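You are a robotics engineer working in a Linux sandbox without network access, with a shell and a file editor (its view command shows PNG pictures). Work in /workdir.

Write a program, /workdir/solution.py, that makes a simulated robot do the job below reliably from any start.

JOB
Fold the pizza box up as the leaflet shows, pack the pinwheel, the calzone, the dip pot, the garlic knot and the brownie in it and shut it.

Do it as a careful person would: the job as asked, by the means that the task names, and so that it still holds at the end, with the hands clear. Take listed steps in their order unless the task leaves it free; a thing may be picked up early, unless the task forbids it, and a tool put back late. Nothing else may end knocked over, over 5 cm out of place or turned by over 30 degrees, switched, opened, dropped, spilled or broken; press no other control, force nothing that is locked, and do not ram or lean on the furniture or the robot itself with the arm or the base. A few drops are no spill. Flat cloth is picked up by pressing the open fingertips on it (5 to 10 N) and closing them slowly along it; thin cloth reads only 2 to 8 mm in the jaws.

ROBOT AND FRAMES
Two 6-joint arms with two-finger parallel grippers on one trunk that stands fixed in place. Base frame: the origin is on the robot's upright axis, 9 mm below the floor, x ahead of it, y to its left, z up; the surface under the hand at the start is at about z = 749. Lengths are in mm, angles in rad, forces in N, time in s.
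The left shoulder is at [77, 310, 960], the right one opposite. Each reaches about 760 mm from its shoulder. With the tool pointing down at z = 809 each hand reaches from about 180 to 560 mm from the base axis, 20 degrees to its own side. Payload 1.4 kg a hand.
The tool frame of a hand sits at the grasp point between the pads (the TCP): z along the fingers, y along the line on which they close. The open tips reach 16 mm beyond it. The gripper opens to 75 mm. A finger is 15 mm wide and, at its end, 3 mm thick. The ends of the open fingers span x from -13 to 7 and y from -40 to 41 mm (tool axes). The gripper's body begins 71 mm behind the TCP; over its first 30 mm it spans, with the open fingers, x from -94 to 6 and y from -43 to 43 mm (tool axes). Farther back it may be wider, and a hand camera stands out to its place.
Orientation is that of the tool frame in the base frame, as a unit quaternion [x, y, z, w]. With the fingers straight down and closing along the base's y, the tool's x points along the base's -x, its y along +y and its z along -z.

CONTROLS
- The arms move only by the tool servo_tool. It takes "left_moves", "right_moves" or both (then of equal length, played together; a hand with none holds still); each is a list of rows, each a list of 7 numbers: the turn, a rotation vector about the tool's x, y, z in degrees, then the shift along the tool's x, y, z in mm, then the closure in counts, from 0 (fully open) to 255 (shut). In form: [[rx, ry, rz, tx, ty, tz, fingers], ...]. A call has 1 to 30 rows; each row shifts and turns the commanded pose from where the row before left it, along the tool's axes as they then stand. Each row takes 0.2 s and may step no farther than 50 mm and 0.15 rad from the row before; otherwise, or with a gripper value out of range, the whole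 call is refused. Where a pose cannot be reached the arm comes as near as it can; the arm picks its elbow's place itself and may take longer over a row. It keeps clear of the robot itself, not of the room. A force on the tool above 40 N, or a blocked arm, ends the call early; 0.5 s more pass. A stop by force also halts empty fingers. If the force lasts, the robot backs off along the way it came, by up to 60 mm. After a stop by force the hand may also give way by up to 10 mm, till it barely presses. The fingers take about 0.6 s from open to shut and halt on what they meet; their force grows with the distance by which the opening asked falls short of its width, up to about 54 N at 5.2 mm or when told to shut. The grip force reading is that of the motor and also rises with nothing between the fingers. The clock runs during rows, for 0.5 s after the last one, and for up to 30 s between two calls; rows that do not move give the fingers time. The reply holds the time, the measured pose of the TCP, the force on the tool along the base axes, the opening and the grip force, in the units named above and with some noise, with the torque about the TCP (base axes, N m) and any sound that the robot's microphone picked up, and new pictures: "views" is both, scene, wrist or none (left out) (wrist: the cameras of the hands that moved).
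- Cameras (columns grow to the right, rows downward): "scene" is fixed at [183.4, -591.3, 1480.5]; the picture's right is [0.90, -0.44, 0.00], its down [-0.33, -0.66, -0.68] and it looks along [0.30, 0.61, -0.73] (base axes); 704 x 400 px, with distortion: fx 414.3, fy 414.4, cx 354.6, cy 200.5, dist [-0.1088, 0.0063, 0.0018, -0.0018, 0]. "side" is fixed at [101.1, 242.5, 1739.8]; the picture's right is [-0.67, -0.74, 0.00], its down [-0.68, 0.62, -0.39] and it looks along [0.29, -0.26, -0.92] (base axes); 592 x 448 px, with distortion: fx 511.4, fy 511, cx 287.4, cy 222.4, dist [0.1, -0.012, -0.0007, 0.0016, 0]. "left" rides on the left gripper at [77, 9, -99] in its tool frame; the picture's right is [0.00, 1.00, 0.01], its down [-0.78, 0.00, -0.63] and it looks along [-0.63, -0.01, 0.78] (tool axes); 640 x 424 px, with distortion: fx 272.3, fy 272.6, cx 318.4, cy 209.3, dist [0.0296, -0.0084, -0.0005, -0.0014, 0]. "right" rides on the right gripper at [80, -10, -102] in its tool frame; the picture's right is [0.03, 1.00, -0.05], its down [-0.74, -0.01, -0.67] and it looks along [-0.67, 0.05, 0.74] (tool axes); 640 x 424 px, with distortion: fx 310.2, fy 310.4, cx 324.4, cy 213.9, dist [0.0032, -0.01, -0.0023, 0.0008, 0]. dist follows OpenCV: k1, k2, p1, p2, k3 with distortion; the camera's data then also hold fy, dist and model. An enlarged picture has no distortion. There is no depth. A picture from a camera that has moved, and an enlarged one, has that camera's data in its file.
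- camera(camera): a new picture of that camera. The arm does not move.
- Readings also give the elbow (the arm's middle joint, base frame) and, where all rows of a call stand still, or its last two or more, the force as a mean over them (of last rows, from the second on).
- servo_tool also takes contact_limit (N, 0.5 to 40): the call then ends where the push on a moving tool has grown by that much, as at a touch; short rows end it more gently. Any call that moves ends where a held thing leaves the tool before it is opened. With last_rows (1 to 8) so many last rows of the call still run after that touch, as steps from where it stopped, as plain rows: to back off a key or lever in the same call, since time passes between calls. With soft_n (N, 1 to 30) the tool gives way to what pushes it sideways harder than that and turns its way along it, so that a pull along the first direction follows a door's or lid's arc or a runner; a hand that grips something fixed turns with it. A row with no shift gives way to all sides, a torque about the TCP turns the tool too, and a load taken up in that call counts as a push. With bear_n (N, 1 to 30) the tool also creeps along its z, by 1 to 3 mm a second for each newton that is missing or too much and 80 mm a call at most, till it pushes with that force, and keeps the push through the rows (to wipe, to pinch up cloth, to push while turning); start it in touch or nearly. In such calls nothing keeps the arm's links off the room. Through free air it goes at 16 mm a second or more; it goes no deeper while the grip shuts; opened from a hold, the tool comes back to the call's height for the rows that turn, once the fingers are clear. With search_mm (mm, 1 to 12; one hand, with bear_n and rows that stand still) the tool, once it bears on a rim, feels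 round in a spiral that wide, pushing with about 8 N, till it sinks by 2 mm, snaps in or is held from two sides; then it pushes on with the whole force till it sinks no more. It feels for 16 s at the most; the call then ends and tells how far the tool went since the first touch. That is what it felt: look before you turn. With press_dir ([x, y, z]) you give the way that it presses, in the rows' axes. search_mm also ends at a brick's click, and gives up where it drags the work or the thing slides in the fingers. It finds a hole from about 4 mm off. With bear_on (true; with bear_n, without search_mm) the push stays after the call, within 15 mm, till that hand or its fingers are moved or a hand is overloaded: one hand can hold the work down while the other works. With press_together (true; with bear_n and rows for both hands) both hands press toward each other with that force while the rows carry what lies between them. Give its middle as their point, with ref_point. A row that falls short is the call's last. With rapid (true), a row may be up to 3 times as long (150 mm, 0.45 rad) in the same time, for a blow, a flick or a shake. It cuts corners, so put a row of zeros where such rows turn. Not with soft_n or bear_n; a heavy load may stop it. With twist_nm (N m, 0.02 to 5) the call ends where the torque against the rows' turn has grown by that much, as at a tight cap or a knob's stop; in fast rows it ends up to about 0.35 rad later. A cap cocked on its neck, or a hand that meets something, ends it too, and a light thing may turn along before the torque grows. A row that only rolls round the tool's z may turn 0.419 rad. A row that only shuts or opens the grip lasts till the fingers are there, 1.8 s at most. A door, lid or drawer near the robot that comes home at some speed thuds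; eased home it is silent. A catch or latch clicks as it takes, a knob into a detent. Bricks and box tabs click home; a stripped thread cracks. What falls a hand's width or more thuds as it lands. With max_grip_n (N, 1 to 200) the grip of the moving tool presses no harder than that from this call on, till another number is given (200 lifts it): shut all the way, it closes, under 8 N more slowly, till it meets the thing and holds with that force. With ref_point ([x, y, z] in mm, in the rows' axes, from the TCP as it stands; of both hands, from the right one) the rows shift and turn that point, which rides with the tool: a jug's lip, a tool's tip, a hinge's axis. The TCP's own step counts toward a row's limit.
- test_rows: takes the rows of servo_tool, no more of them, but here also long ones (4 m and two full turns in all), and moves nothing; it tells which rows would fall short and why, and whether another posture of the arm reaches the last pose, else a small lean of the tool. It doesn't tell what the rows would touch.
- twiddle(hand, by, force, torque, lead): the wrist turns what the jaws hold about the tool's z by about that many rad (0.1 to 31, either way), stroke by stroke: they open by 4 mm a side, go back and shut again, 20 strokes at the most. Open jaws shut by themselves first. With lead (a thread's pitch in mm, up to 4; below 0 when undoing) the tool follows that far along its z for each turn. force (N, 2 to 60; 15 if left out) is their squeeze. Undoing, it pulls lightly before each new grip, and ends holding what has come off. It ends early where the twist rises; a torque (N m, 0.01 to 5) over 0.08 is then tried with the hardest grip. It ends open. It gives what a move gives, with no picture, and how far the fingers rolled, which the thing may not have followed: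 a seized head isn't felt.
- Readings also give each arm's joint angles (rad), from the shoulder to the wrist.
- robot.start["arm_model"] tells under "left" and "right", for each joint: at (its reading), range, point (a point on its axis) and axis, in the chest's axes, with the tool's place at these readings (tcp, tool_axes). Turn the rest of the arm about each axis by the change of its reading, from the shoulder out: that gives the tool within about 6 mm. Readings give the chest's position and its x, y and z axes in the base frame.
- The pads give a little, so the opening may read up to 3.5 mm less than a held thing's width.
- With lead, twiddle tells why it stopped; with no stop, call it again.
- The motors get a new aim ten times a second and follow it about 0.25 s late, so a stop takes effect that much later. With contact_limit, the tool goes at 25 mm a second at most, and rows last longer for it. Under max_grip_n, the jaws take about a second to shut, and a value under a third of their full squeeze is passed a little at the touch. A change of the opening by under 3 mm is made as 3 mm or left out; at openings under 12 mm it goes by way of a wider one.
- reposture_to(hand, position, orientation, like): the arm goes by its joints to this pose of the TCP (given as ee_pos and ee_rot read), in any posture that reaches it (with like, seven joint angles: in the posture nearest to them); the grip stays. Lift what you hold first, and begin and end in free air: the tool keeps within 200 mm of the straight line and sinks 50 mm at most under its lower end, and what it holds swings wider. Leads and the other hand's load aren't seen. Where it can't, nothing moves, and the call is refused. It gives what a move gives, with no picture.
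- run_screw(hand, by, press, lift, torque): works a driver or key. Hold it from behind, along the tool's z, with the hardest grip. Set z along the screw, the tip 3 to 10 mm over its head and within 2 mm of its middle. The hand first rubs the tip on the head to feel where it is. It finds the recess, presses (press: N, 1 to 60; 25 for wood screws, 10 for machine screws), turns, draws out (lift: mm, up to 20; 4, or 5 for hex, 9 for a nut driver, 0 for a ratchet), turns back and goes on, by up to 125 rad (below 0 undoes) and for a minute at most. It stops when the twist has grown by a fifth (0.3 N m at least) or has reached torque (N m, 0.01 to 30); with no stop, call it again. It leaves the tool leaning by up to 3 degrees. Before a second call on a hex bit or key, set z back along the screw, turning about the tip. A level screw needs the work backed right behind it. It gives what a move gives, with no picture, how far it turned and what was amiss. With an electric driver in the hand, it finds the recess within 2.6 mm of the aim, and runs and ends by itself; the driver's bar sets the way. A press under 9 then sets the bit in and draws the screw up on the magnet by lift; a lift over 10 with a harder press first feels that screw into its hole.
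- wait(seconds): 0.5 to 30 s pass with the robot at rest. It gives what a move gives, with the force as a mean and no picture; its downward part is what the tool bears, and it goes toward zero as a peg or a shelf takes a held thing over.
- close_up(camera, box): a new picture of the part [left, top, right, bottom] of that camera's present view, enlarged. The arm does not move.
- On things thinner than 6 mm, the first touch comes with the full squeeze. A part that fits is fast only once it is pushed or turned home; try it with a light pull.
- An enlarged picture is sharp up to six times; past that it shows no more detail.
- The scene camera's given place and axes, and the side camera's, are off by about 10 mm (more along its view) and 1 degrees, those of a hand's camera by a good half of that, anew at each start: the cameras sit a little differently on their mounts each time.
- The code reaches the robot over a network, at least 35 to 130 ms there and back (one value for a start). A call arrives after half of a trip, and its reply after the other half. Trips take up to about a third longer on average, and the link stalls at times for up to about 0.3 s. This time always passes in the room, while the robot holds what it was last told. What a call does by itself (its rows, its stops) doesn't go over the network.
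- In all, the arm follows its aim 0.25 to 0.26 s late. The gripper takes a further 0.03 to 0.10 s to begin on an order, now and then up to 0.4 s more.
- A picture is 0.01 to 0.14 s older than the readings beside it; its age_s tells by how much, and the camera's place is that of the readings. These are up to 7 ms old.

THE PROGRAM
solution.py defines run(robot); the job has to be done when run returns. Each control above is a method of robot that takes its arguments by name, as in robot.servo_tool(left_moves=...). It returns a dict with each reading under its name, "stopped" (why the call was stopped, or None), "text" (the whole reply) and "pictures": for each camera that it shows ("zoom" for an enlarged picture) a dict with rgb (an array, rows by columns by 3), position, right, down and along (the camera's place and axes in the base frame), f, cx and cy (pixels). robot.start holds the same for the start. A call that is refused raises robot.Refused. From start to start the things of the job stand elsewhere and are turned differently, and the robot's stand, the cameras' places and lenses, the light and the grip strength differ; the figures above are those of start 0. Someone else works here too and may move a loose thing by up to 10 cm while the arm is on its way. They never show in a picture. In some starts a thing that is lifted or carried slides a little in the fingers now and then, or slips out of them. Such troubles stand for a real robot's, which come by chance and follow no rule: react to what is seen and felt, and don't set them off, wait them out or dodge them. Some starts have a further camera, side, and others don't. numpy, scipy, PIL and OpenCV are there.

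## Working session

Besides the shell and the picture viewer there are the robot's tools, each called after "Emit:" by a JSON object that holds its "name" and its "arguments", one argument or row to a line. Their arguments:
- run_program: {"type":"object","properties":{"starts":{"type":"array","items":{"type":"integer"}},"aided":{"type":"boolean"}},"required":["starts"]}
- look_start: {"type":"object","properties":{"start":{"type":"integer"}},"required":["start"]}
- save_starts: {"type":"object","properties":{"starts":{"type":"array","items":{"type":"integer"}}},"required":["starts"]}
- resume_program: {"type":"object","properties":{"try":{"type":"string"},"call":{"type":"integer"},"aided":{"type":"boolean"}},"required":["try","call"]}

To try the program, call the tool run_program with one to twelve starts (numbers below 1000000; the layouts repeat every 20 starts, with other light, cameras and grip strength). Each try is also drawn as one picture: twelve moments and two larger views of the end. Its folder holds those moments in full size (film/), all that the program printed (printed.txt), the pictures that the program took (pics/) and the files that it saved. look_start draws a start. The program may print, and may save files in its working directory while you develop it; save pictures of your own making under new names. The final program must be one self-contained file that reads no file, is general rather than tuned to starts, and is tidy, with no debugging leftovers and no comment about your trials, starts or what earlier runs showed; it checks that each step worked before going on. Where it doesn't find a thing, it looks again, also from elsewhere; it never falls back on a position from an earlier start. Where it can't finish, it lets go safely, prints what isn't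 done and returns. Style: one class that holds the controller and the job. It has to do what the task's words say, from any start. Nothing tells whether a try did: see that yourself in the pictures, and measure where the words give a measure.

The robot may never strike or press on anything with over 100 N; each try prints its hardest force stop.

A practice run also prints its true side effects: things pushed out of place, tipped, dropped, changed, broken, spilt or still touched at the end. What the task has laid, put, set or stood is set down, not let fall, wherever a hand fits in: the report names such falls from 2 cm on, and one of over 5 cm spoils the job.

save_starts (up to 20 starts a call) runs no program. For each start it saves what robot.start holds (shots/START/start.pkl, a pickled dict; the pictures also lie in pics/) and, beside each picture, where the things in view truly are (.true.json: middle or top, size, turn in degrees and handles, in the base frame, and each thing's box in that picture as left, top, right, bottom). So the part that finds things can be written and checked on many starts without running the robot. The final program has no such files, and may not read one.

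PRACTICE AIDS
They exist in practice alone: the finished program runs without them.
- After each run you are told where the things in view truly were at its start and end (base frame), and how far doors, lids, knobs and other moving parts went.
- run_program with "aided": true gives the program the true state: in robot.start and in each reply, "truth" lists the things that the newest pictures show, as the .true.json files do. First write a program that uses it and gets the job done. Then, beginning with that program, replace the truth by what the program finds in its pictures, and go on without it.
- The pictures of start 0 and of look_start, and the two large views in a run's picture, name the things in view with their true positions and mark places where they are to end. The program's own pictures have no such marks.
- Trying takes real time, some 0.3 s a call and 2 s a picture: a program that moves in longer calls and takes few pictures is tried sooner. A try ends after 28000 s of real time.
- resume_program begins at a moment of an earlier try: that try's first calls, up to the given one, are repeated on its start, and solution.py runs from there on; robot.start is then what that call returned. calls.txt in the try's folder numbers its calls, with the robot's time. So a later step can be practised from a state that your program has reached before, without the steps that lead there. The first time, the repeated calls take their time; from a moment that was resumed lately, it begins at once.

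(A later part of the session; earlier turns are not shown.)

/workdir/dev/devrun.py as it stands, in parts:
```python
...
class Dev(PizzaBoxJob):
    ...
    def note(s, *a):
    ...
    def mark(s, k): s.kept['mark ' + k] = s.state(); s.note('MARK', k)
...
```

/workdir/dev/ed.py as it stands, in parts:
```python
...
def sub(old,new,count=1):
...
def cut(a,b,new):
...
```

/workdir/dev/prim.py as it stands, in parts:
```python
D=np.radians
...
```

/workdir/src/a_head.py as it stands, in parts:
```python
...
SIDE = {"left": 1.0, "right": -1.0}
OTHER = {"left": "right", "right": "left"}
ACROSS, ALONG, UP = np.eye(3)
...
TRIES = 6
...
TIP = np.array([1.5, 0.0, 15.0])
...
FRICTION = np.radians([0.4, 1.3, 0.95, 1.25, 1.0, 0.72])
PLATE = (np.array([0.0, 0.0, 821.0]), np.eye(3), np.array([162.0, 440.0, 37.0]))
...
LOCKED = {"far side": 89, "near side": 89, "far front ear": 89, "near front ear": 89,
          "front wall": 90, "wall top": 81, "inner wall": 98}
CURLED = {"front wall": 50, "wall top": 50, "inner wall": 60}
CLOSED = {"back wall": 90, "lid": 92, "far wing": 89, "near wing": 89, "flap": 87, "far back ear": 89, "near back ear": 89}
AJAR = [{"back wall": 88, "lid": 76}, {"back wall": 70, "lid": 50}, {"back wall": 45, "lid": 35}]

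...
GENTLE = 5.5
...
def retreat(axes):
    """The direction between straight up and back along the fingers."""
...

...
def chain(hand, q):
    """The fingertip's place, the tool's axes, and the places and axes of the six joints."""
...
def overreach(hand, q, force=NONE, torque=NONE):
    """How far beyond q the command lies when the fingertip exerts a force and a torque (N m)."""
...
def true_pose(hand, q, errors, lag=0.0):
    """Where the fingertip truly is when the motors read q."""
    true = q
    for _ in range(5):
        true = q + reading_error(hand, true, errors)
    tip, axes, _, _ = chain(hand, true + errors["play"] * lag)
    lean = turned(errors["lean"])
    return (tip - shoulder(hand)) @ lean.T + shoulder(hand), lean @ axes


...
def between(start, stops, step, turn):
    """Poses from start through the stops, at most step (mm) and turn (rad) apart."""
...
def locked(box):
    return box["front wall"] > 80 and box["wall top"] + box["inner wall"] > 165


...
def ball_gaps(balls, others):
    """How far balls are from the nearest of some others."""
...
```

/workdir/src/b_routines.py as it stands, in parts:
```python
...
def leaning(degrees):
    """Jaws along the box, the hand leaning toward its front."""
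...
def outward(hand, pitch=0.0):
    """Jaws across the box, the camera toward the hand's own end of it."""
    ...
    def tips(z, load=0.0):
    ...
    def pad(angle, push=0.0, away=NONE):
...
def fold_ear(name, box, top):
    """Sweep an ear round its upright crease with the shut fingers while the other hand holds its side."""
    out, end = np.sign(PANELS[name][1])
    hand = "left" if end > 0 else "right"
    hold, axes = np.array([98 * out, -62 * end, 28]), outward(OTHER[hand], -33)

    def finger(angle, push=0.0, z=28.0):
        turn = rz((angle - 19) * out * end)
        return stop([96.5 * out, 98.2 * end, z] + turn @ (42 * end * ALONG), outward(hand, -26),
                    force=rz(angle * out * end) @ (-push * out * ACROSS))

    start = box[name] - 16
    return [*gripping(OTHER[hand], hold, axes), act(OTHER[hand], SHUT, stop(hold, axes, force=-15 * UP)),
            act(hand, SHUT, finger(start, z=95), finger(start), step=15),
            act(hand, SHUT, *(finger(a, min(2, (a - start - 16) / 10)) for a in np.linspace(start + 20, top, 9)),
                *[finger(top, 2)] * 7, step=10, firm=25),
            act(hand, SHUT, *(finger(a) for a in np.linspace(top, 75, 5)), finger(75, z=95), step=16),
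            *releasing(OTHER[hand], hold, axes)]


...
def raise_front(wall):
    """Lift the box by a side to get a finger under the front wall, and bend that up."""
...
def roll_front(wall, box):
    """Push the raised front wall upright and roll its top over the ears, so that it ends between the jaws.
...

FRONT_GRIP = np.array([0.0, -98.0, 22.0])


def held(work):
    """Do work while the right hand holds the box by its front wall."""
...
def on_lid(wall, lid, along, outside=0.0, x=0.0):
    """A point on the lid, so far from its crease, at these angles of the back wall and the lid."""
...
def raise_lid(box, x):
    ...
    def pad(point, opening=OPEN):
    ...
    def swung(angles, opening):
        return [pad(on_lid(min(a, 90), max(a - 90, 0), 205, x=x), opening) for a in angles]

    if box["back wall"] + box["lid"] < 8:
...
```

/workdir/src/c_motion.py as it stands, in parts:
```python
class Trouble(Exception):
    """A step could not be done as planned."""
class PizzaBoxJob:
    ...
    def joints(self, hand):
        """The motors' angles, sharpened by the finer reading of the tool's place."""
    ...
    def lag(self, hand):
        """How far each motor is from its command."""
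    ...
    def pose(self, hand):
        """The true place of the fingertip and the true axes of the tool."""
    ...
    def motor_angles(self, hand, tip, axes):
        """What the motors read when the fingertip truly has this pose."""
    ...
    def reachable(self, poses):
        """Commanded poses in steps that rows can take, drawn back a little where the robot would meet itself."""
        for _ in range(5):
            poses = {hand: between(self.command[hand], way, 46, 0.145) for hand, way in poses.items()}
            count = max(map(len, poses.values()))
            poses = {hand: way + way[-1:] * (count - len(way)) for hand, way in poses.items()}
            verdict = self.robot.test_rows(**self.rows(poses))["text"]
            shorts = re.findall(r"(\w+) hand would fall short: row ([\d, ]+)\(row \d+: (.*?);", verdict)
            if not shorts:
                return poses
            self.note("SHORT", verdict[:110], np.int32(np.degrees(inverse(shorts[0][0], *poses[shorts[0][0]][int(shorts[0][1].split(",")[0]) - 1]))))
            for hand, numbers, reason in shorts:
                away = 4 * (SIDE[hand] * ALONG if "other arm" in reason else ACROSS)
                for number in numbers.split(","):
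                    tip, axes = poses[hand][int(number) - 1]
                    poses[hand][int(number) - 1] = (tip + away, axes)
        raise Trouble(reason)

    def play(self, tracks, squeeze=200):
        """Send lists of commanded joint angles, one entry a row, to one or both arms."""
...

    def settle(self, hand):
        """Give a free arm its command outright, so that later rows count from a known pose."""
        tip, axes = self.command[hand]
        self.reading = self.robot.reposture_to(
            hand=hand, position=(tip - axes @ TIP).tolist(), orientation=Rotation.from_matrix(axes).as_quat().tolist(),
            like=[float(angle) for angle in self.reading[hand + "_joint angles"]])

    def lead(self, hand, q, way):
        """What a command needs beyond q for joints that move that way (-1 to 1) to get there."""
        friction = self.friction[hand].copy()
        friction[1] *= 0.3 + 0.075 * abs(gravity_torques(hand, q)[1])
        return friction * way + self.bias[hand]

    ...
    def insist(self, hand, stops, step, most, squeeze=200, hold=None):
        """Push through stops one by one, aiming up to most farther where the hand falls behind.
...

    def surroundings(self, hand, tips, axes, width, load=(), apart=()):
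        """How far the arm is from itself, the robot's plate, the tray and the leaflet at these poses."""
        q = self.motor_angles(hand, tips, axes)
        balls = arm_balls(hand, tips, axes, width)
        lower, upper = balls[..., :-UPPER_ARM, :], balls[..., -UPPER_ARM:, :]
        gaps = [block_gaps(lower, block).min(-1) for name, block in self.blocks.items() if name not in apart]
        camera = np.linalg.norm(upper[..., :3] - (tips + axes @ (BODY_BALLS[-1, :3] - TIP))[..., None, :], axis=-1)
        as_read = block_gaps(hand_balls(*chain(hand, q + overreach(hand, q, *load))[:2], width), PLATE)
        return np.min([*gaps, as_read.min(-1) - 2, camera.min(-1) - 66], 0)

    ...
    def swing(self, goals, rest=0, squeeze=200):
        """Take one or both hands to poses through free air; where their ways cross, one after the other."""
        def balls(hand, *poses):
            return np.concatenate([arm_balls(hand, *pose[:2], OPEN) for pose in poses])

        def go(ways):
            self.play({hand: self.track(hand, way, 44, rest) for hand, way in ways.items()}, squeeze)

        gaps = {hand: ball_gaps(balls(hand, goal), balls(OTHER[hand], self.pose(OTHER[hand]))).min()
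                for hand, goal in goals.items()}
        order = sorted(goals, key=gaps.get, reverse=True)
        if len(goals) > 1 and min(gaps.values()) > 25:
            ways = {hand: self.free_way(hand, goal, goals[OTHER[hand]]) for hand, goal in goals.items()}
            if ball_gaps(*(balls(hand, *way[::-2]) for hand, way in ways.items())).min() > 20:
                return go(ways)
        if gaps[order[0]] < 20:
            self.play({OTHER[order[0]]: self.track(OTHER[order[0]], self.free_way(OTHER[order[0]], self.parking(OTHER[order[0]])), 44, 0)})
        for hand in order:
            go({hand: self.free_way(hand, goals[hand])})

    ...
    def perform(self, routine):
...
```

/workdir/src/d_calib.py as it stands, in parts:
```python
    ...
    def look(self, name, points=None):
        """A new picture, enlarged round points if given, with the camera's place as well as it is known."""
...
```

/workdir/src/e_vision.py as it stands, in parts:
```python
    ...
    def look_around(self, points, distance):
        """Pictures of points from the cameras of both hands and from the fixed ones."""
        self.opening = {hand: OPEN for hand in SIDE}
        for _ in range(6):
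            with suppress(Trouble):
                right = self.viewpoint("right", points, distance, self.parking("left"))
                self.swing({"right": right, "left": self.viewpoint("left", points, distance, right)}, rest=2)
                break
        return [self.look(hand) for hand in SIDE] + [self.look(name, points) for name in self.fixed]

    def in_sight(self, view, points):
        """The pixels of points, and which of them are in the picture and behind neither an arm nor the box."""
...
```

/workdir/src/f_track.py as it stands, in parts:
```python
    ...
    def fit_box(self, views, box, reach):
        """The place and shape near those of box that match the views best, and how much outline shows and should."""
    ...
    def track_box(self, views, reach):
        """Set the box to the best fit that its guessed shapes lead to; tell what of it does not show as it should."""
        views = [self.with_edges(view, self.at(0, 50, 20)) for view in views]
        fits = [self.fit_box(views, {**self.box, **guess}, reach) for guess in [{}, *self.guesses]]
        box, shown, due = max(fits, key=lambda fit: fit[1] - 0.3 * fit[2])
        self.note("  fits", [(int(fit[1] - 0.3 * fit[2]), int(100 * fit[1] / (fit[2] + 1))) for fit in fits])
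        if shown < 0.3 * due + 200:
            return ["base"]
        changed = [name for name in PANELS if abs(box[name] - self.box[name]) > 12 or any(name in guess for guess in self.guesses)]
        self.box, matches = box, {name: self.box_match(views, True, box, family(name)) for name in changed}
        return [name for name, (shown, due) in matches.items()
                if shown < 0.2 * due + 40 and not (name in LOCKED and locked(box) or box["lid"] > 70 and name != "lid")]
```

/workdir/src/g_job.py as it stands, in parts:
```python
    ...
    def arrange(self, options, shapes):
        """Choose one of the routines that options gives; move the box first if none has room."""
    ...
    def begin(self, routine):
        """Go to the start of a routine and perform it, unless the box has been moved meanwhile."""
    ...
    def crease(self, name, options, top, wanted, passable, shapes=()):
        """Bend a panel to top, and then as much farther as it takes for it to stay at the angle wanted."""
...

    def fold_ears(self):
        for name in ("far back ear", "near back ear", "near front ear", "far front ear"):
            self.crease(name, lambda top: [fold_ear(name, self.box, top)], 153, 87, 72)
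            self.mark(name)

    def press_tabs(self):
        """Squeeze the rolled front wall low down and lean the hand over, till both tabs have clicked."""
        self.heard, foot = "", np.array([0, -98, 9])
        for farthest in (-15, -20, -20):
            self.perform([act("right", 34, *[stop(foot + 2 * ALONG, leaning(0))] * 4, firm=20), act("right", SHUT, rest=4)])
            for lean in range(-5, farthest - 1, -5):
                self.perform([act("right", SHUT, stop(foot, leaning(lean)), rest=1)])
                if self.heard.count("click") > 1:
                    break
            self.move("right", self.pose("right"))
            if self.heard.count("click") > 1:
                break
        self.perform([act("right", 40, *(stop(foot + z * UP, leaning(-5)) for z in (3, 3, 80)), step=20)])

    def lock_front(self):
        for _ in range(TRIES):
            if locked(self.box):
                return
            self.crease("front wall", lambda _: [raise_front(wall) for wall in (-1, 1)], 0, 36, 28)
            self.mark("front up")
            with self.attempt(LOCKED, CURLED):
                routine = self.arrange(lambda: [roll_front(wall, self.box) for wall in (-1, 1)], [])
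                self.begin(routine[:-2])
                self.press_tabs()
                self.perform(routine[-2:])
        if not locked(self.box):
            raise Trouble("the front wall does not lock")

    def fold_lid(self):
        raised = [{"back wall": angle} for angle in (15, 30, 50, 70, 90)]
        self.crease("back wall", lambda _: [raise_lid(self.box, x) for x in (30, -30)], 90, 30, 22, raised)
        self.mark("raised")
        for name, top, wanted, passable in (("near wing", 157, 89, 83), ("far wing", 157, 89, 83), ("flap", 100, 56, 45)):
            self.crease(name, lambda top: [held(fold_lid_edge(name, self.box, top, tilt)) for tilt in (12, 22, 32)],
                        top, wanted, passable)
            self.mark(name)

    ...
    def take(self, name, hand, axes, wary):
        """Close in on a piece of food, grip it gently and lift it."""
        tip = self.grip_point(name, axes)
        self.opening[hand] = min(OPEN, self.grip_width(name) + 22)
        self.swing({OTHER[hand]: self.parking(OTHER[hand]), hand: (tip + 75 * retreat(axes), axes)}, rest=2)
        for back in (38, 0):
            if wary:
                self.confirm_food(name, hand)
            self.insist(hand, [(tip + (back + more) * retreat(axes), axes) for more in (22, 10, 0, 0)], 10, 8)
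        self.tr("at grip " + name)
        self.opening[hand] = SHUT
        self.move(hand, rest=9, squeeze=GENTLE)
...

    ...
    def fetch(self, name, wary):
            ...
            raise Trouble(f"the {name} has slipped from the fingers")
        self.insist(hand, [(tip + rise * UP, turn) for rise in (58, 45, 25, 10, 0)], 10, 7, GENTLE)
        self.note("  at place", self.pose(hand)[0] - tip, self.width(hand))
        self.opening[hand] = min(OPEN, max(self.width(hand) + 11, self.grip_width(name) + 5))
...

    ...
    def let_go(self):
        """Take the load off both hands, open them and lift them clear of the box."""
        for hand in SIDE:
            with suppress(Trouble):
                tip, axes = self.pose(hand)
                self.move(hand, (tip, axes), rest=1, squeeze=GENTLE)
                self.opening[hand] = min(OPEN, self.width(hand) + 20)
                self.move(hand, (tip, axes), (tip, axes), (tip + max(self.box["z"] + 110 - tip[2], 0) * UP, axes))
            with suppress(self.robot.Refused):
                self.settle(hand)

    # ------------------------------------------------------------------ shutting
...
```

```bash
cd /workdir && cat dev/ed.py && cat > /tmp/e1.py <<'E'
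exec(open('/workdir/dev/ed.py').read())
# A: resync
sub('''    def settle(self, hand):
        """Give a free arm its command outright, so that later rows count from a known pose."""
        tip, axes = self.command[hand]
        self.reading = self.robot.reposture_to(
            hand=hand, position=(tip - axes @ TIP).tolist(), orientation=Rotation.from_matrix(axes).as_quat().tolist(),
            like=[float(angle) for angle in self.reading[hand + "_joint angles"]])
''','''    def settle(self, hand):
        """Give a free arm its command outright, so that later rows count from a known pose."""
        tip, axes = self.command[hand]
        with suppress(self.robot.Refused):
            self.reading = self.robot.reposture_to(
                hand=hand, position=(tip - axes @ TIP).tolist(), orientation=Rotation.from_matrix(axes).as_quat().tolist(),
                like=[float(angle) for angle in self.reading[hand + "_joint angles"]])

    def astray(self, hand):
        """Whether a free arm is too far from its command: the robot drops the command when a hold ends."""
        return np.any(np.abs(self.lag(hand)) > 1.3 * FRICTION + 0.04)
''')
sub('''        gaps = {hand: ball_gaps(balls(hand, goal), balls(OTHER[hand], self.pose(OTHER[hand]))).min()
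''','''        for hand in filter(self.astray, SIDE):
            self.command[hand] = chain(hand, self.joints(hand))[:2]
            self.settle(hand)
        gaps = {hand: ball_gaps(balls(hand, goal), balls(OTHER[hand], self.pose(OTHER[hand]))).min()
''')
sub('''            with suppress(self.robot.Refused):
                self.settle(hand)
''','''            self.settle(hand)
''')
sub('''                break
        return [self.look(hand) for hand in SIDE] + [self.look(name, points) for name in self.fixed]
''','''                break
        for hand in SIDE:
            self.settle(hand)
        return [self.look(hand) for hand in SIDE] + [self.look(name, points) for name in self.fixed]
''')
# F
sub('''                away = 4 * (SIDE[hand] * ALONG if "other arm" in reason else ACROSS)
                for number in numbers.split(","):
                    tip, axes = poses[hand][int(number) - 1]
                    poses[hand][int(number) - 1] = (tip + away, axes)
''','''                away = 4 * SIDE[hand] * ALONG if "other arm" in reason else 4 * ACROSS + 2 * UP
                spots = np.array([poses[hand][int(number) - 1][0] for number in numbers.split(",")])
                poses[hand] = [(tip + away * (np.linalg.norm(spots - tip, axis=1).min() < 6), axes) for tip, axes in poses[hand]]
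''')
sub('''        for _ in range(5):
            poses = {hand: between(''','''        for _ in range(6):
            poses = {hand: between(''')
sub("overreach(hand, q, *load))[:2], width), PLATE)","overreach(hand, q, *load))[:2], width + 10), PLATE)")
# B
sub('''    hold, axes = np.array([98 * out, -62 * end, 28]), outward(OTHER[hand], -33)
''','''    hold, axes = (FRONT_GRIP, leaning(0)) if locked(box) else (np.array([98 * out, -60 * end, 29]), outward(OTHER[hand], -33))
''')
sub('''FRONT_GRIP = np.array([0.0, -98.0, 22.0])


''','')
sub('''AJAR = [''','''FRONT_GRIP = np.array([0.0, -98.0, 22.0])
AJAR = [''')
sub('''    def fold_ears(self):
        for name in ("far back ear", "near back ear", "near front ear", "far front ear"):
            self.crease(name, lambda top: [fold_ear(name, self.box, top)], 153, 87, 72)
''','''    def fold_ears(self, names=("far back ear", "near back ear", "near front ear", "far front ear")):
        for name in names:
            self.crease(name, lambda top: [fold_ear(name, self.box, top)], 159, *((88, 81) if "back" in name else (87, 72)))
''')
sub('''        self.crease("back wall", lambda''','''        if self.box["back wall"] < 15:
            self.fold_ears(("far back ear", "near back ear"))
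        self.crease("back wall", lambda''')
sub('''        return [pad(on_lid(min(a, 90), max(a - 90, 0), 205, x=x), opening) for a in angles]
''','''        bends = [max(a - 90, min(a, box["lid"])) for a in angles]
        return [pad(on_lid(a - bend, bend, 205, x=x), opening) for a, bend in zip(angles, bends)]
''')
# D
sub('''    return box["front wall"] > 80 and box["wall top"] + box["inner wall"] > 165
''','''    """Whether the front wall is rolled over the ears; nothing else keeps it upright."""
    return box["front wall"] > 78
''')
sub('''        self.heard, foot = "", np.array([0, -98, 9])
''','''        foot = np.array([0, -98, 9])
''')
cut('    def lock_front(self):','    def fold_lid(self):','''    def lock_front(self):
        for attempt in range(TRIES):
            if not locked(self.box):
                self.heard = ""
            self.crease("front wall", lambda _: [raise_front(wall) for wall in (-1, 1)], 0, 36, 28)
            self.mark("front up")
            with self.attempt(LOCKED, CURLED):
                routine = self.arrange(lambda: [roll_front(wall, self.box) for wall in (-1, 1)], [])
                self.begin(routine[:-2])
                self.press_tabs()
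                self.perform(routine[-2:])
            if locked(self.box) and (self.heard.count("click") > 1 or attempt > 1):
                return
        raise Trouble("the front wall does not lock")

''')
sub('''        fits = [self.fit_box(views, {**self.box, **guess}, reach) for guess in [{}, *self.guesses]]
        box, shown, due = max(fits, key=lambda fit: fit[1] - 0.3 * fit[2])
''','''        sure = LOCKED if self.heard.count("click") > 1 else {}
        shapes = {tuple({**self.box, **guess, **sure}.items()) for guess in [{}, *self.guesses]}
        fits = [self.fit_box(views, dict(shape), reach) for shape in sorted(shapes)]
        box, shown, due = max(fits, key=lambda fit: fit[1] - 0.3 * fit[2])
        box.update(LOCKED if locked(box) else {})
''')
# E
sub('''    def surroundings(self, hand,''','''    def glide(self, hand, tips, axes, squeeze=200):
        """Lead a free hand exactly through places: a joint that goes on the same way keeps the lead that it has."""
        for count, tip in enumerate([*tips, *tips[-1:] * 3]):
            if count >= len(tips) and np.linalg.norm(self.pose(hand)[0] - tip) < 1.5:
                break
            goal = self.motor_angles(hand, tip, axes)
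            lack = goal - self.motor_angles(hand, *self.pose(hand))
            turning = (lack * (self.lag(hand) + self.bias[hand]) > 0) & (np.abs(lack) > 0.003)
            lead = np.where(turning, self.lead(hand, goal, 0.7 * np.sign(lack)), -self.lag(hand))
            self.play({hand: [self.joints(hand) + lack * share + lead for share in (0.5, 1)]}, squeeze)
            self.note("   insist", np.int32(np.round(self.pose(hand)[0] - tip)))

    def surroundings(self, hand,''')
sub('''            self.insist(hand, [(tip + (back + more) * retreat(axes), axes) for more in (22, 10, 0, 0)], 10, 8)
''','''            self.glide(hand, [tip + (back + more) * retreat(axes) for more in (20, 7, 0)], axes)
''')
sub('''        self.insist(hand, [(tip + rise * UP, turn) for rise in (58, 45, 25, 10, 0)], 10, 7, GENTLE)
''','''        self.glide(hand, [tip + rise * UP for rise in (58, 42, 22, 8, 0)], turn, GENTLE)
''')
E
python3 /tmp/e1.py; sed -n '/^class Trouble/,/self.heard = /p' src/*.py
```

```text
import glob
def sub(old,new,count=1):
    fs=[f for f in sorted(glob.glob('/workdir/src/*.py')) if old in open(f).read()]
    assert len(fs)==1,(old,fs); s=open(fs[0]).read(); assert count==0 or s.count(old)==count,(old,s.count(old)); open(fs[0],'w').write(s.replace(old,new))
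def cut(a,b,new):
    fs=[f for f in sorted(glob.glob('/workdir/src/*.py')) if a in open(f).read()]
    assert len(fs)==1,(a,fs); s=open(fs[0]).read(); i=s.index(a); k=s.index(b,i+1) if b else len(s); open(fs[0],'w').write(s[:i]+new+s[k:])
class Trouble(Exception):
    """A step could not be done as planned."""


class PizzaBoxJob:
    """The controller of the two arms and the job itself."""

    def __init__(self, robot):
        self.robot = robot
        self.reading = robot.start
        self.heard = ""
```

```bash
cd /workdir && ls && ls src dev && wc -l src/* && cat build.py && ls -d runs/* 2>/dev/null | tail -20
```

```text
build.py
dev
last.sh
mont.py
old
pics
runs
sets
shots
solution.py
src
start0
dev:
b1.py
c1.py
c10.py
c11.py
c2.py
c3.py
c4.py
c5.py
c6.py
c7.py
c8.py
c9.py
cal004.pkl
ctl.py
desync.py
desync2.py
desync3.py
devrun.py
e1.py
e2.py
e3.py
ears.py
ed.py
fit0.py
fitself.py
fo.py
foodv.py
hand.py
inbox.py
kin.py
lagv.py
layouts.py
lib.py
m1.py
mkset.py
mkwhite.py
mod0.py
old_press.py
p1.py
p2.py
p3.py
p4.py
pin.py
plan20.py
prim.py
s1.py
s2.py
s3.py
s4.py
selfcol.py
si.py
t1.py
t2.py
t3.py
t4.py
t5.py
tl.py
tl2.py
util.py
x1.py
x2.py
x3.py
x4.py
x5.py
x6.py
x7.py
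x8.py
x9.py

src:
a_head.py
b_routines.py
c_motion.py
d_calib.py
e_vision.py
f_track.py
f_tray.py
g_job.py
   474 src/a_head.py
   273 src/b_routines.py
   289 src/c_motion.py
   248 src/d_calib.py
   128 src/e_vision.py
   122 src/f_track.py
    86 src/f_tray.py
   404 src/g_job.py
  2024 total
"""build.py EXP [RUN MARK]: dev build.  build.py final: the final program."""
import sys,glob,pickle,base64,zlib,re
src=''.join(open(f).read() for f in sorted(glob.glob('/workdir/src/*.py')))
if sys.argv[1]=='final':
    src=''.join(l for l in src.splitlines(True) if not re.match(r'\s*self\.(note|keep|mark|tr|shot)\(',l))
else:
    st=''
    if len(sys.argv)>2:
        d=sorted(glob.glob(f'/workdir/runs/{sys.argv[2]}*'))[0]; k=[e['state'] for e in pickle.load(open(d+'/log.pkl','rb')) if e['n']==int(sys.argv[3])][0] if sys.argv[3].isdigit() else pickle.load(open(d+'/kept.pkl','rb'))['mark '+sys.argv[3]]
        print('resume',d.split('/')[-1],'call',k['n']); st=base64.b64encode(zlib.compress(pickle.dumps(k))).decode()
    src+=f'\nSTATE={st!r}\n'+open('/workdir/dev/devrun.py').read()+open('/workdir/dev/prim.py').read()+open(f'/workdir/dev/{sys.argv[1]}.py').read()
compile(src,'solution.py','exec'); open('/workdir/solution.py','w').write(src)
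runs/059_start19
runs/059_start3
runs/059_start6
runs/060_start10
runs/060_start19
runs/060_start3
runs/060_start6
runs/061_start12
runs/062_start0
runs/062_start1
runs/062_start14
runs/062_start18
runs/062_start2
runs/062_start3
runs/062_start4
runs/062_start5
runs/062_start6
runs/062_start7
runs/062_start8
runs/062_start9
```

```bash
cd /workdir && cat src/g_job.py
```

```text
    # ------------------------------------------------------------------ making room

    def margins(self, routine, shapes, places):
        """The room that a routine and these shapes of the box have with the box at each of places."""
        turns, margins = rz(places[:, 3]), np.full(len(places), 99.0)
        normal, edge = self.table_edge
        ends = places[:, None, :3] + np.array([[0, -130, 0], [0, 130, 0]]) @ np.swapaxes(turns, 1, 2)
        margins = np.minimum(margins, np.min(ends @ normal, 1) - edge - 65)
        for shape in shapes:
            margins = np.minimum(margins, self.box_room(shape, places))
        for part in routine:
            for tip, axes, *load in part["stops"][::-1][::1 + len(part["stops"]) // 6]:
                alive = margins > min(-15, margins.max() - 1)
                tips = places[alive, :3] + turns[alive] @ tip
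                room = self.room(part["hand"], tips, turns[alive] @ axes, part["opening"], [turns[alive] @ v for v in load])
                margins[alive] = np.minimum(margins[alive], room)
        return margins

    @staticmethod
    def crowding(routine, places):
        """How near the arms come to each other in a routine, with the box at each of places."""
        turns, balls, gaps = rz(places[:, 3]), {}, [np.full(len(places), 99.0)]
        for part in [*openers(routine).values(), *routine]:
            for tip, axes, *_ in part["stops"][::-1][::1 + len(part["stops"]) // 6]:
                balls[part["hand"]] = arm_balls(part["hand"], places[:, :3] + turns @ tip, turns @ axes, part["opening"])
                if len(balls) == 2:
                    gaps.append([ball_gaps(*pair).min() for pair in zip(*balls.values())])
        return np.min(gaps, 0) + 3

    def box_room(self, shape, places):
        """How far the box is from the things round it, at each of places."""
        points = folded({**shape, **dict.fromkeys(PLACE, 0.0)})[::5]
        points = places[:, None, :3] + points @ np.swapaxes(rz(places[:, 3]), 1, 2)
        balls = np.dstack([points, np.zeros(points.shape[:2])])
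        gaps = [block_gaps(balls, block) for block in self.blocks.values()] + [ball_gaps(balls, arm) - 8 for arm in self.reserved]
        return np.min([*gaps, 530 - np.abs(points[..., 1])], (0, 2))

    def margin(self, routine, shapes=()):
        """The room that a routine has with the box where it stands."""
        here = np.array([[self.box[k] for k in PLACE]])
        return min(self.margins(routine, shapes, here)[0], self.crowding(routine, here)[0])

    def arrange(self, options, shapes):
        """Choose one of the routines that options gives; move the box first if none has room."""
        for enough in (6, 4, 2, 0, -4):
            here, routines = np.array([[self.box[k] for k in PLACE]]), options()
            forms = [{**self.box, **shape} for shape in ({}, *shapes)]
            margins = [self.margin(routine, forms[1:]) for routine in routines]
            self.note("margins", margins)
            if max(margins) >= enough:
                return routines[np.argmax(margins)]
            shifts = np.r_[self.random.normal(0, [45, 110, 0, 12], (3000, 4)), self.random.normal(0, [15, 30, 0, 4], (700, 4))]
            handles = self.handles()
            grips = [gripping(*handle) for handle in handles] or [sliding(0), sliding(55)]
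            carrying = np.array([self.margins(grip, [], here + shifts).clip(max=self.margins(grip, [], here)) for grip in grips])
            on_the_way = np.min([self.box_room(self.box, here + shifts * k) for k in (0.2, 0.4, 0.6, 0.8)], 0)
            free = on_the_way > min(5, self.box_room(self.box, here)[0] - 1)
            free &= carrying.max(0) > min(2, carrying.max() - 1)
            shifts, carrying = shifts[free], carrying[:, free]
            there = np.array([self.margins(routine, forms, here + shifts) for routine in routines])
            effort = np.linalg.norm(shifts * [1, 1, 0, 3], axis=1) / 25
            few = np.argsort(effort - np.minimum(there.max(0), 20))[:150]
            there = np.minimum(there[:, few], [self.crowding(routine, here + shifts[few]) for routine in routines]).max(0)
            there = np.minimum(there, self.crowding(grips[0], here + shifts[few]))
            choice = np.argmax(np.minimum(there, 20) - effort[few])
            best = few[choice]
            self.note("move", here[0], "by", shifts[best], there[choice], carrying[:, best])
            if there[choice] > max(margins) + 2:
                if handles:
                    self.carry(here[0] + shifts[best], *handles[carrying[:, best].argmax()])
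                else:
                    self.slide(here[0] + shifts[best], 55 * carrying[:, best].argmax())
                self.observe()
        raise Trouble("there is no room to work on the box")

    def slide(self, place, x):
        """Slide the open blank to a place under the shut fingertips of both hands."""
        start, routine = np.array([self.box[k] for k in PLACE]), sliding(x, 8)
        self.begin(routine)
        ways = {hand: [] for hand in SIDE}
        for values in np.linspace(start, place, 6):
            self.box.update(zip(PLACE, values))
            for part in routine:
                ways[part["hand"]].append(self.placed(part["stops"])[-1])
        goals = {hand: way[-1][0] for hand, way in ways.items()}
        for _ in range(10):
            self.play({hand: self.track(hand, way, 12, 2) for hand, way in ways.items()})
            misses = {hand: (goals[hand] - self.pose(hand)[0]) * [1, 1, 0] for hand in SIDE}
            self.note("   insist", np.int32(np.r_[misses["left"][:2], misses["right"][:2]]))
            if max(map(np.linalg.norm, misses.values())) < 5:
                break
            ways = {hand: [(way[-1][0] + capped(1.5 * misses[hand], 14), *way[-1][1:])] for hand, way in ways.items()}
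        ends = {hand: self.pose(hand) for hand in SIDE}
        self.play({hand: self.track(hand, [(tip, axes, -8 * UP, NONE), (tip, axes), (tip + 90 * UP, axes)], 20, 0)
                   for hand, (tip, axes) in ends.items()})

    def carry(self, place, hand, point, axes):
        """Carry the box to a place by a wall."""
        start = np.array([self.box[k] for k in PLACE])
        self.begin(gripping(hand, point, axes))
        way = []
        for values in np.linspace(start, place, 5):
            self.box.update(zip(PLACE, values))
            way += self.placed([stop(point + 3 * UP, axes)])
        self.move(hand, *way, step=12, rest=1)
        self.insist(hand, way[-1:] * 3, 12, 15)
        self.perform(releasing(hand, point, axes))

    def handles(self):
        """The grips by which the box can be carried as it is now."""
        if locked(self.box):
            return [("right", FRONT_GRIP, leaning(0))]
        return [(hand, np.array([97.5 * out, 0, 28]), outward(hand, -10)) for hand in SIDE
                for name, out in (("far side", 1), ("near side", -1)) if self.box[name] > 70]

    def begin(self, routine):
        """Go to the start of a routine and perform it, unless the box has been moved meanwhile."""
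        self.approach(routine)
        self.confirm_box()
        self.perform(routine)

    # ------------------------------------------------------------------ folding

    @contextmanager
    def attempt(self, *guesses):
        """Try something that may leave the box in one of the guessed shapes; let go if it fails; then look."""
        try:
            yield
        except Trouble as trouble:
            self.note("TROUBLE", trouble)
            self.let_go()
        self.observe(*guesses)

    def crease(self, name, options, top, wanted, passable, shapes=()):
        """Bend a panel to top, and then as much farther as it takes for it to stay at the angle wanted."""
        for attempt in range(TRIES):
            if self.box[name] >= ((wanted + passable) / 2 if attempt < 2 else passable):
                return
            self.note("AGAIN" if attempt else "first", name, self.box[name], top)
            with self.attempt({name: wanted}):
                self.begin(self.arrange(lambda: options(top), shapes))
            if self.box[name] > wanted - 25:
                top += np.clip(1.2 * (wanted - self.box[name]), 0, 10)
        if self.box[name] < passable:
            raise Trouble(f"the {name} does not stay folded")

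    def fold_sides(self):
        def pinches(name):
            return [pinch_side(hand, name, self.box) for hand in SIDE]

        for name in sorted(("far side", "near side"), key=lambda name: -min(6, max(map(self.margin, pinches(name))))):
            self.crease(name, lambda _: pinches(name), 0, 24, 17)
            self.crease(name, lambda top: [fold_side(hand, name, self.box, top) for hand in SIDE], 147, 88, 80)
            self.mark(name)

    def fold_ears(self, names=("far back ear", "near back ear", "near front ear", "far front ear")):
        for name in names:
            self.crease(name, lambda top: [fold_ear(name, self.box, top)], 159, *((88, 81) if "back" in name else (87, 72)))
            self.mark(name)

    def press_tabs(self):
        """Squeeze the rolled front wall low down and lean the hand over, till both tabs have clicked."""
        foot = np.array([0, -98, 9])
        for farthest in (-15, -20, -20):
            self.perform([act("right", 34, *[stop(foot + 2 * ALONG, leaning(0))] * 4, firm=20), act("right", SHUT, rest=4)])
            for lean in range(-5, farthest - 1, -5):
                self.perform([act("right", SHUT, stop(foot, leaning(lean)), rest=1)])
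                if self.heard.count("click") > 1:
                    break
            self.move("right", self.pose("right"))
            if self.heard.count("click") > 1:
                break
        self.perform([act("right", 40, *(stop(foot + z * UP, leaning(-5)) for z in (3, 3, 80)), step=20)])

    def lock_front(self):
        for attempt in range(TRIES):
            if not locked(self.box):
                self.heard = ""
            self.crease("front wall", lambda _: [raise_front(wall) for wall in (-1, 1)], 0, 36, 28)
            self.mark("front up")
            with self.attempt(LOCKED, CURLED):
                routine = self.arrange(lambda: [roll_front(wall, self.box) for wall in (-1, 1)], [])
                self.begin(routine[:-2])
                self.press_tabs()
                self.perform(routine[-2:])
            if locked(self.box) and (self.heard.count("click") > 1 or attempt > 1):
                return
        raise Trouble("the front wall does not lock")

    def fold_lid(self):
        raised = [{"back wall": angle} for angle in (15, 30, 50, 70, 90)]
        if self.box["back wall"] < 15:
            self.fold_ears(("far back ear", "near back ear"))
        self.crease("back wall", lambda _: [raise_lid(self.box, x) for x in (30, -30)], 90, 30, 22, raised)
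        self.mark("raised")
        for name, top, wanted, passable in (("near wing", 157, 89, 83), ("far wing", 157, 89, 83), ("flap", 100, 56, 45)):
            self.crease(name, lambda top: [held(fold_lid_edge(name, self.box, top, tilt)) for tilt in (12, 22, 32)],
                        top, wanted, passable)
            self.mark(name)

    # ------------------------------------------------------------------ packing

    def packed(self, name):
        return name in self.food and np.max(np.abs(self.local(self.food[name][:3])[:2])) < 80

    def elbow_room(self, name, hand, tips, axes, width, panels=PANELS):
        """How far the hand and its arm are from the table, panels of the box and all the food but name."""
        balls, frames = arm_balls(hand, tips, axes, width)[..., :-UPPER_ARM, :], panel_frames(self.box)
        body = balls[..., 2 * len(FINGER_BALLS):, :]
        body[..., 3] += 6
        gaps = [panel_gaps(balls, frames, panel).min(-1) for panel in panels if panel != "base"]
        gaps += [ball_gaps(balls, food_balls(other, piece)).min(-1) for other, piece in self.food.items() if other != name]
        return np.min([*gaps, np.min(body[..., 2] - body[..., 3], -1) - self.box["z"] - 4], 0)

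    def grip_width(self, name):
        return np.ptp(FOOD[name][:, 1]) * self.food[name][4]

    def grip_point(self, name, axes):
        return self.food[name][:3] + 4 * UP + (axes @ [2, 0, 8]) * [1, 1, 0]

    def grips(self, name, panels=PANELS):
        """The ways to take a piece of food past these panels, the best first: merit, hand, heading and pitch."""
        headings, period, grips = np.arange(0, 360, 4.0), SYMMETRY.get(name, 1), []
        askew = np.abs((headings - self.food[name][3] + period / 2) % period - period / 2)
        opening = min(OPEN, self.grip_width(name) + 22)
        for hand, pitch in product(SIDE, (-5, -18, -28, -36, -44, -50)):
            axes = facing(headings, pitch)
            tips = [self.grip_point(name, axes) + back * retreat(axes) for back in (0, 20, 45, 75)]
            gaps = np.min([self.room(hand, tip, axes, opening, apart=("tray", "food")) for tip in tips[::3]]
                          + [self.elbow_room(name, hand, tip, axes, opening, panels) for tip in tips], 0)
            merits = np.minimum(gaps, 14) + 6 * np.minimum(gaps - 4, 0) - askew * period / 270 + pitch / 5
            grips.append((merits.max(), hand, headings[merits.argmax()], pitch))
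        return sorted(grips, reverse=True)

    def make_way(self, name):
        """See to it that the box is within reach of the hand that takes a piece of food, and not in its way."""
        grip, unhindered = self.grips(name)[0], self.grips(name, ())[0]
        _, hand, heading, pitch = grip if grip[0] > min(0, unhindered[0] - 3) else unhindered
        axes, yaw = facing(heading, pitch), self.box["yaw"]
        packed = {other: self.local(self.food[other][:3]) for other in filter(self.packed, FOOD)}
        self.reserved = [arm_balls(hand, self.grip_point(name, axes) + back * retreat(axes), axes, OPEN) for back in (0, 60)]
        try:
            self.arrange(lambda: [reaching(hand)], [])
        finally:
            self.reserved = []
            for other, place in packed.items():
                self.food[other][:4] = *self.at(*place), self.food[other][3] + self.box["yaw"] - yaw

    def best_place(self, name, hand, heading, pitch):
        """The pose that sets a piece down as far toward a free corner of the box as there is room, and its merit."""
        x, y, turn = np.mgrid[-64:65:4.0, -64:65:4.0, 0:360:15.0].reshape(3, -1)
        turn += (self.box["yaw"] - heading) % 15
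        piece, period = self.food[name], SYMMETRY.get(name, 1)
        yaw = heading + np.round((piece[3] - heading) / period) * period
        spots = np.c_[x, y, np.full(len(x), CARD)] @ rz(self.box["yaw"]).T + self.at(0, 0, 0)
        pieces = np.c_[spots, yaw + turn, np.full(len(x), piece[4])]
        extent = np.abs(self.local(food_points(name, pieces))[..., :2] - [0, 2]).max(1)
        gaps = 86 - extent.max(1)
        for other in self.food.keys() - {name}:
            gaps = np.minimum(gaps, ball_gaps(food_balls(name, pieces), food_balls(other, self.food[other])).min(1))
        outward_merit = (np.abs(x) + np.abs(y - 2)) / 8 * (sum(map(self.packed, FOOD)) < len(FOOD) - 1)
        few = np.argsort(-2 * np.minimum(gaps, 5) - outward_merit - self.random.uniform(0, 3, len(x)))[:1500]
        axes = facing(heading + turn[few], pitch)
        tips = spots[few] + self.grip_point(name, axes) - piece[:3] + UP
        opening = self.grip_width(name) + 9
        gaps = np.min([gaps[few], self.elbow_room(name, hand, tips, axes, opening),
                       *(self.room(hand, tips + rise * UP, axes, opening) - 2 for rise in (0, 75))], 0)
        merits = 0.2 * np.minimum(gaps, 12) + np.minimum(gaps - 5, 0) + 5 * np.minimum(gaps - 1, 0) + outward_merit[few]
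        best = merits.argmax()
        return merits[best], gaps[best], (tips[best], axes[best]), pieces[few[best]]

    def plan_fetch(self, name):
        """The hand, the grip and the place for a piece of food."""
        plans = []
        for merit, hand, heading, pitch in self.grips(name)[:5]:
            if not plans or merit + 15 > max(plan[0] for plan in plans):
                more, gap, pose, piece = self.best_place(name, hand, heading, pitch)
                plans.append((merit + more, gap, hand, facing(heading, pitch), pose, piece))
                self.note("  plan", name, hand, heading, pitch, merit, more, gap, self.local(piece[:3]))
        return max(plans, key=lambda plan: plan[0])

    def confirm_food(self, name, hand):
        """Check from where the hand is that a piece of food and those next to it still lie where they were seen."""
        before, place = self.food, self.food[name][:3]
        self.search_food([self.look(hand), self.look("scene", place + ring(130, 0))])
        now, self.food = self.food, before
        for other, piece in before.items():
            spot = now.get(other, piece + 99 * (other == name))[:3]
            if np.linalg.norm(spot - piece[:3]) > (15 if other == name else 22) and (other == name or np.linalg.norm(spot - place) < 80):
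                raise Trouble(f"the {other} has been moved")

    def take(self, name, hand, axes, wary):
        """Close in on a piece of food, grip it gently and lift it."""
        tip = self.grip_point(name, axes)
        self.opening[hand] = min(OPEN, self.grip_width(name) + 22)
        self.swing({OTHER[hand]: self.parking(OTHER[hand]), hand: (tip + 75 * retreat(axes), axes)}, rest=2)
        for back in (38, 0):
            if wary:
                self.confirm_food(name, hand)
            self.glide(hand, [tip + (back + more) * retreat(axes) for more in (20, 7, 0)], axes)
        self.tr("at grip " + name)
        self.opening[hand] = SHUT
        self.move(hand, rest=9, squeeze=GENTLE)
        self.note("  gripped", self.width(hand), self.grip_width(name), self.reading[hand + "_gripper_force"], self.pose(hand)[0] - tip)
        self.move(hand, (tip + 15 * UP, axes), (tip + 30 * UP + 50 * retreat(axes), axes), step=12, squeeze=GENTLE)

    def holds(self, name, hand):
        return self.width(hand) > 0.45 * self.grip_width(name)

    def fetch(self, name, wary):
        """Take a piece of food and set it down in the box."""
        self.mark("fetch " + name)
        self.make_way(name)
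        _, gap, hand, axes, (tip, turn), piece = self.plan_fetch(name)
        if gap < -3:
            raise Trouble(f"there is no room for the {name} in the box")
        self.take(name, hand, axes, wary)
        if self.holds(name, hand):
            self.swing({hand: (tip + 75 * UP, turn)}, rest=1, squeeze=GENTLE)
        if not self.holds(name, hand):
            raise Trouble(f"the {name} has slipped from the fingers")
        self.glide(hand, [tip + rise * UP for rise in (58, 42, 22, 8, 0)], turn, GENTLE)
        self.note("  at place", self.pose(hand)[0] - tip, self.width(hand))
        self.opening[hand] = min(OPEN, max(self.width(hand) + 11, self.grip_width(name) + 5))
        self.move(hand, rest=3)
        self.move(hand, (tip + 75 * UP, turn), step=12, rest=1)
        self.food[name] = piece

    def find_food(self):
        """Look into the box and at the tray, and find every piece of food."""
        middle, axes, half = self.blocks["tray"]
        tray = middle + 9 * UP + np.array([(x, y, 0) for x in (-1, 1) for y in np.linspace(-1, 1, 7)]) * half @ axes.T
        views = self.observe()
        for spread in (1, 1.5, 2):
            views += self.look_around(middle + spread * (tray - middle), 270 + 60 * spread)
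            self.search_food(views)
            if len(self.food) == len(FOOD):
                return

    def pack(self):
        tried = []
        for _ in range(3 * len(FOOD)):
            self.find_food()
            waiting = [name for name in FOOD if name in self.food and not self.packed(name) and tried.count(name) < TRIES]
            if not waiting:
                break
            tried.append(waiting[0])
            try:
                self.fetch(waiting[0], tried.count(waiting[0]) < 3)
            except Trouble as trouble:
                self.note("TROUBLE", trouble)
                self.let_go()
        if not all(map(self.packed, FOOD)):
            raise Trouble("not in the box: " + ", ".join(name for name in FOOD if not self.packed(name)))

    def let_go(self):
        """Take the load off both hands, open them and lift them clear of the box."""
        for hand in SIDE:
            with suppress(Trouble):
                tip, axes = self.pose(hand)
                self.move(hand, (tip, axes), rest=1, squeeze=GENTLE)
                self.opening[hand] = min(OPEN, self.width(hand) + 20)
                self.move(hand, (tip, axes), (tip, axes), (tip + max(self.box["z"] + 110 - tip[2], 0) * UP, axes))
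            self.settle(hand)

    # ------------------------------------------------------------------ shutting

    def shut(self):
        self.mark("to shut")
        for _ in range(TRIES):
            if self.box["back wall"] + self.box["lid"] > 177.5:
                return
            with self.attempt(CLOSED, *AJAR):
                self.begin(self.arrange(lambda: [shut_lid(self.box)], [{"back wall": 90, "lid": angle} for angle in (0, 45)]))
        raise Trouble("the lid does not stay shut")

    # ------------------------------------------------------------------ the whole job

    def run(self):
        steps = {"find the blank": self.calibrate, "find the tray": self.survey_table,
                 "raise the sides": self.fold_sides, "fold the ears in": self.fold_ears,
                 "lock the front wall": self.lock_front, "fold the lid": self.fold_lid,
                 "pack the food": self.pack, "shut the box": self.shut}
        failures = 0
        while steps and failures < 2:
            name = next(iter(steps))
            try:
                if failures and "tray" in self.blocks:
                    self.observe()
                steps[name]()
                del steps[name]
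                failures = 0
            except (Trouble, self.robot.Refused) as trouble:
                print(f"Could not {name}: {trouble}")
                self.let_go()
                failures += 1
        with suppress(Trouble, self.robot.Refused):
            self.park(*SIDE)
        print("Not done: " + ", ".join(steps) if steps else "The box is folded, packed and shut.")


def run(robot):
    PizzaBoxJob(robot).run()
```

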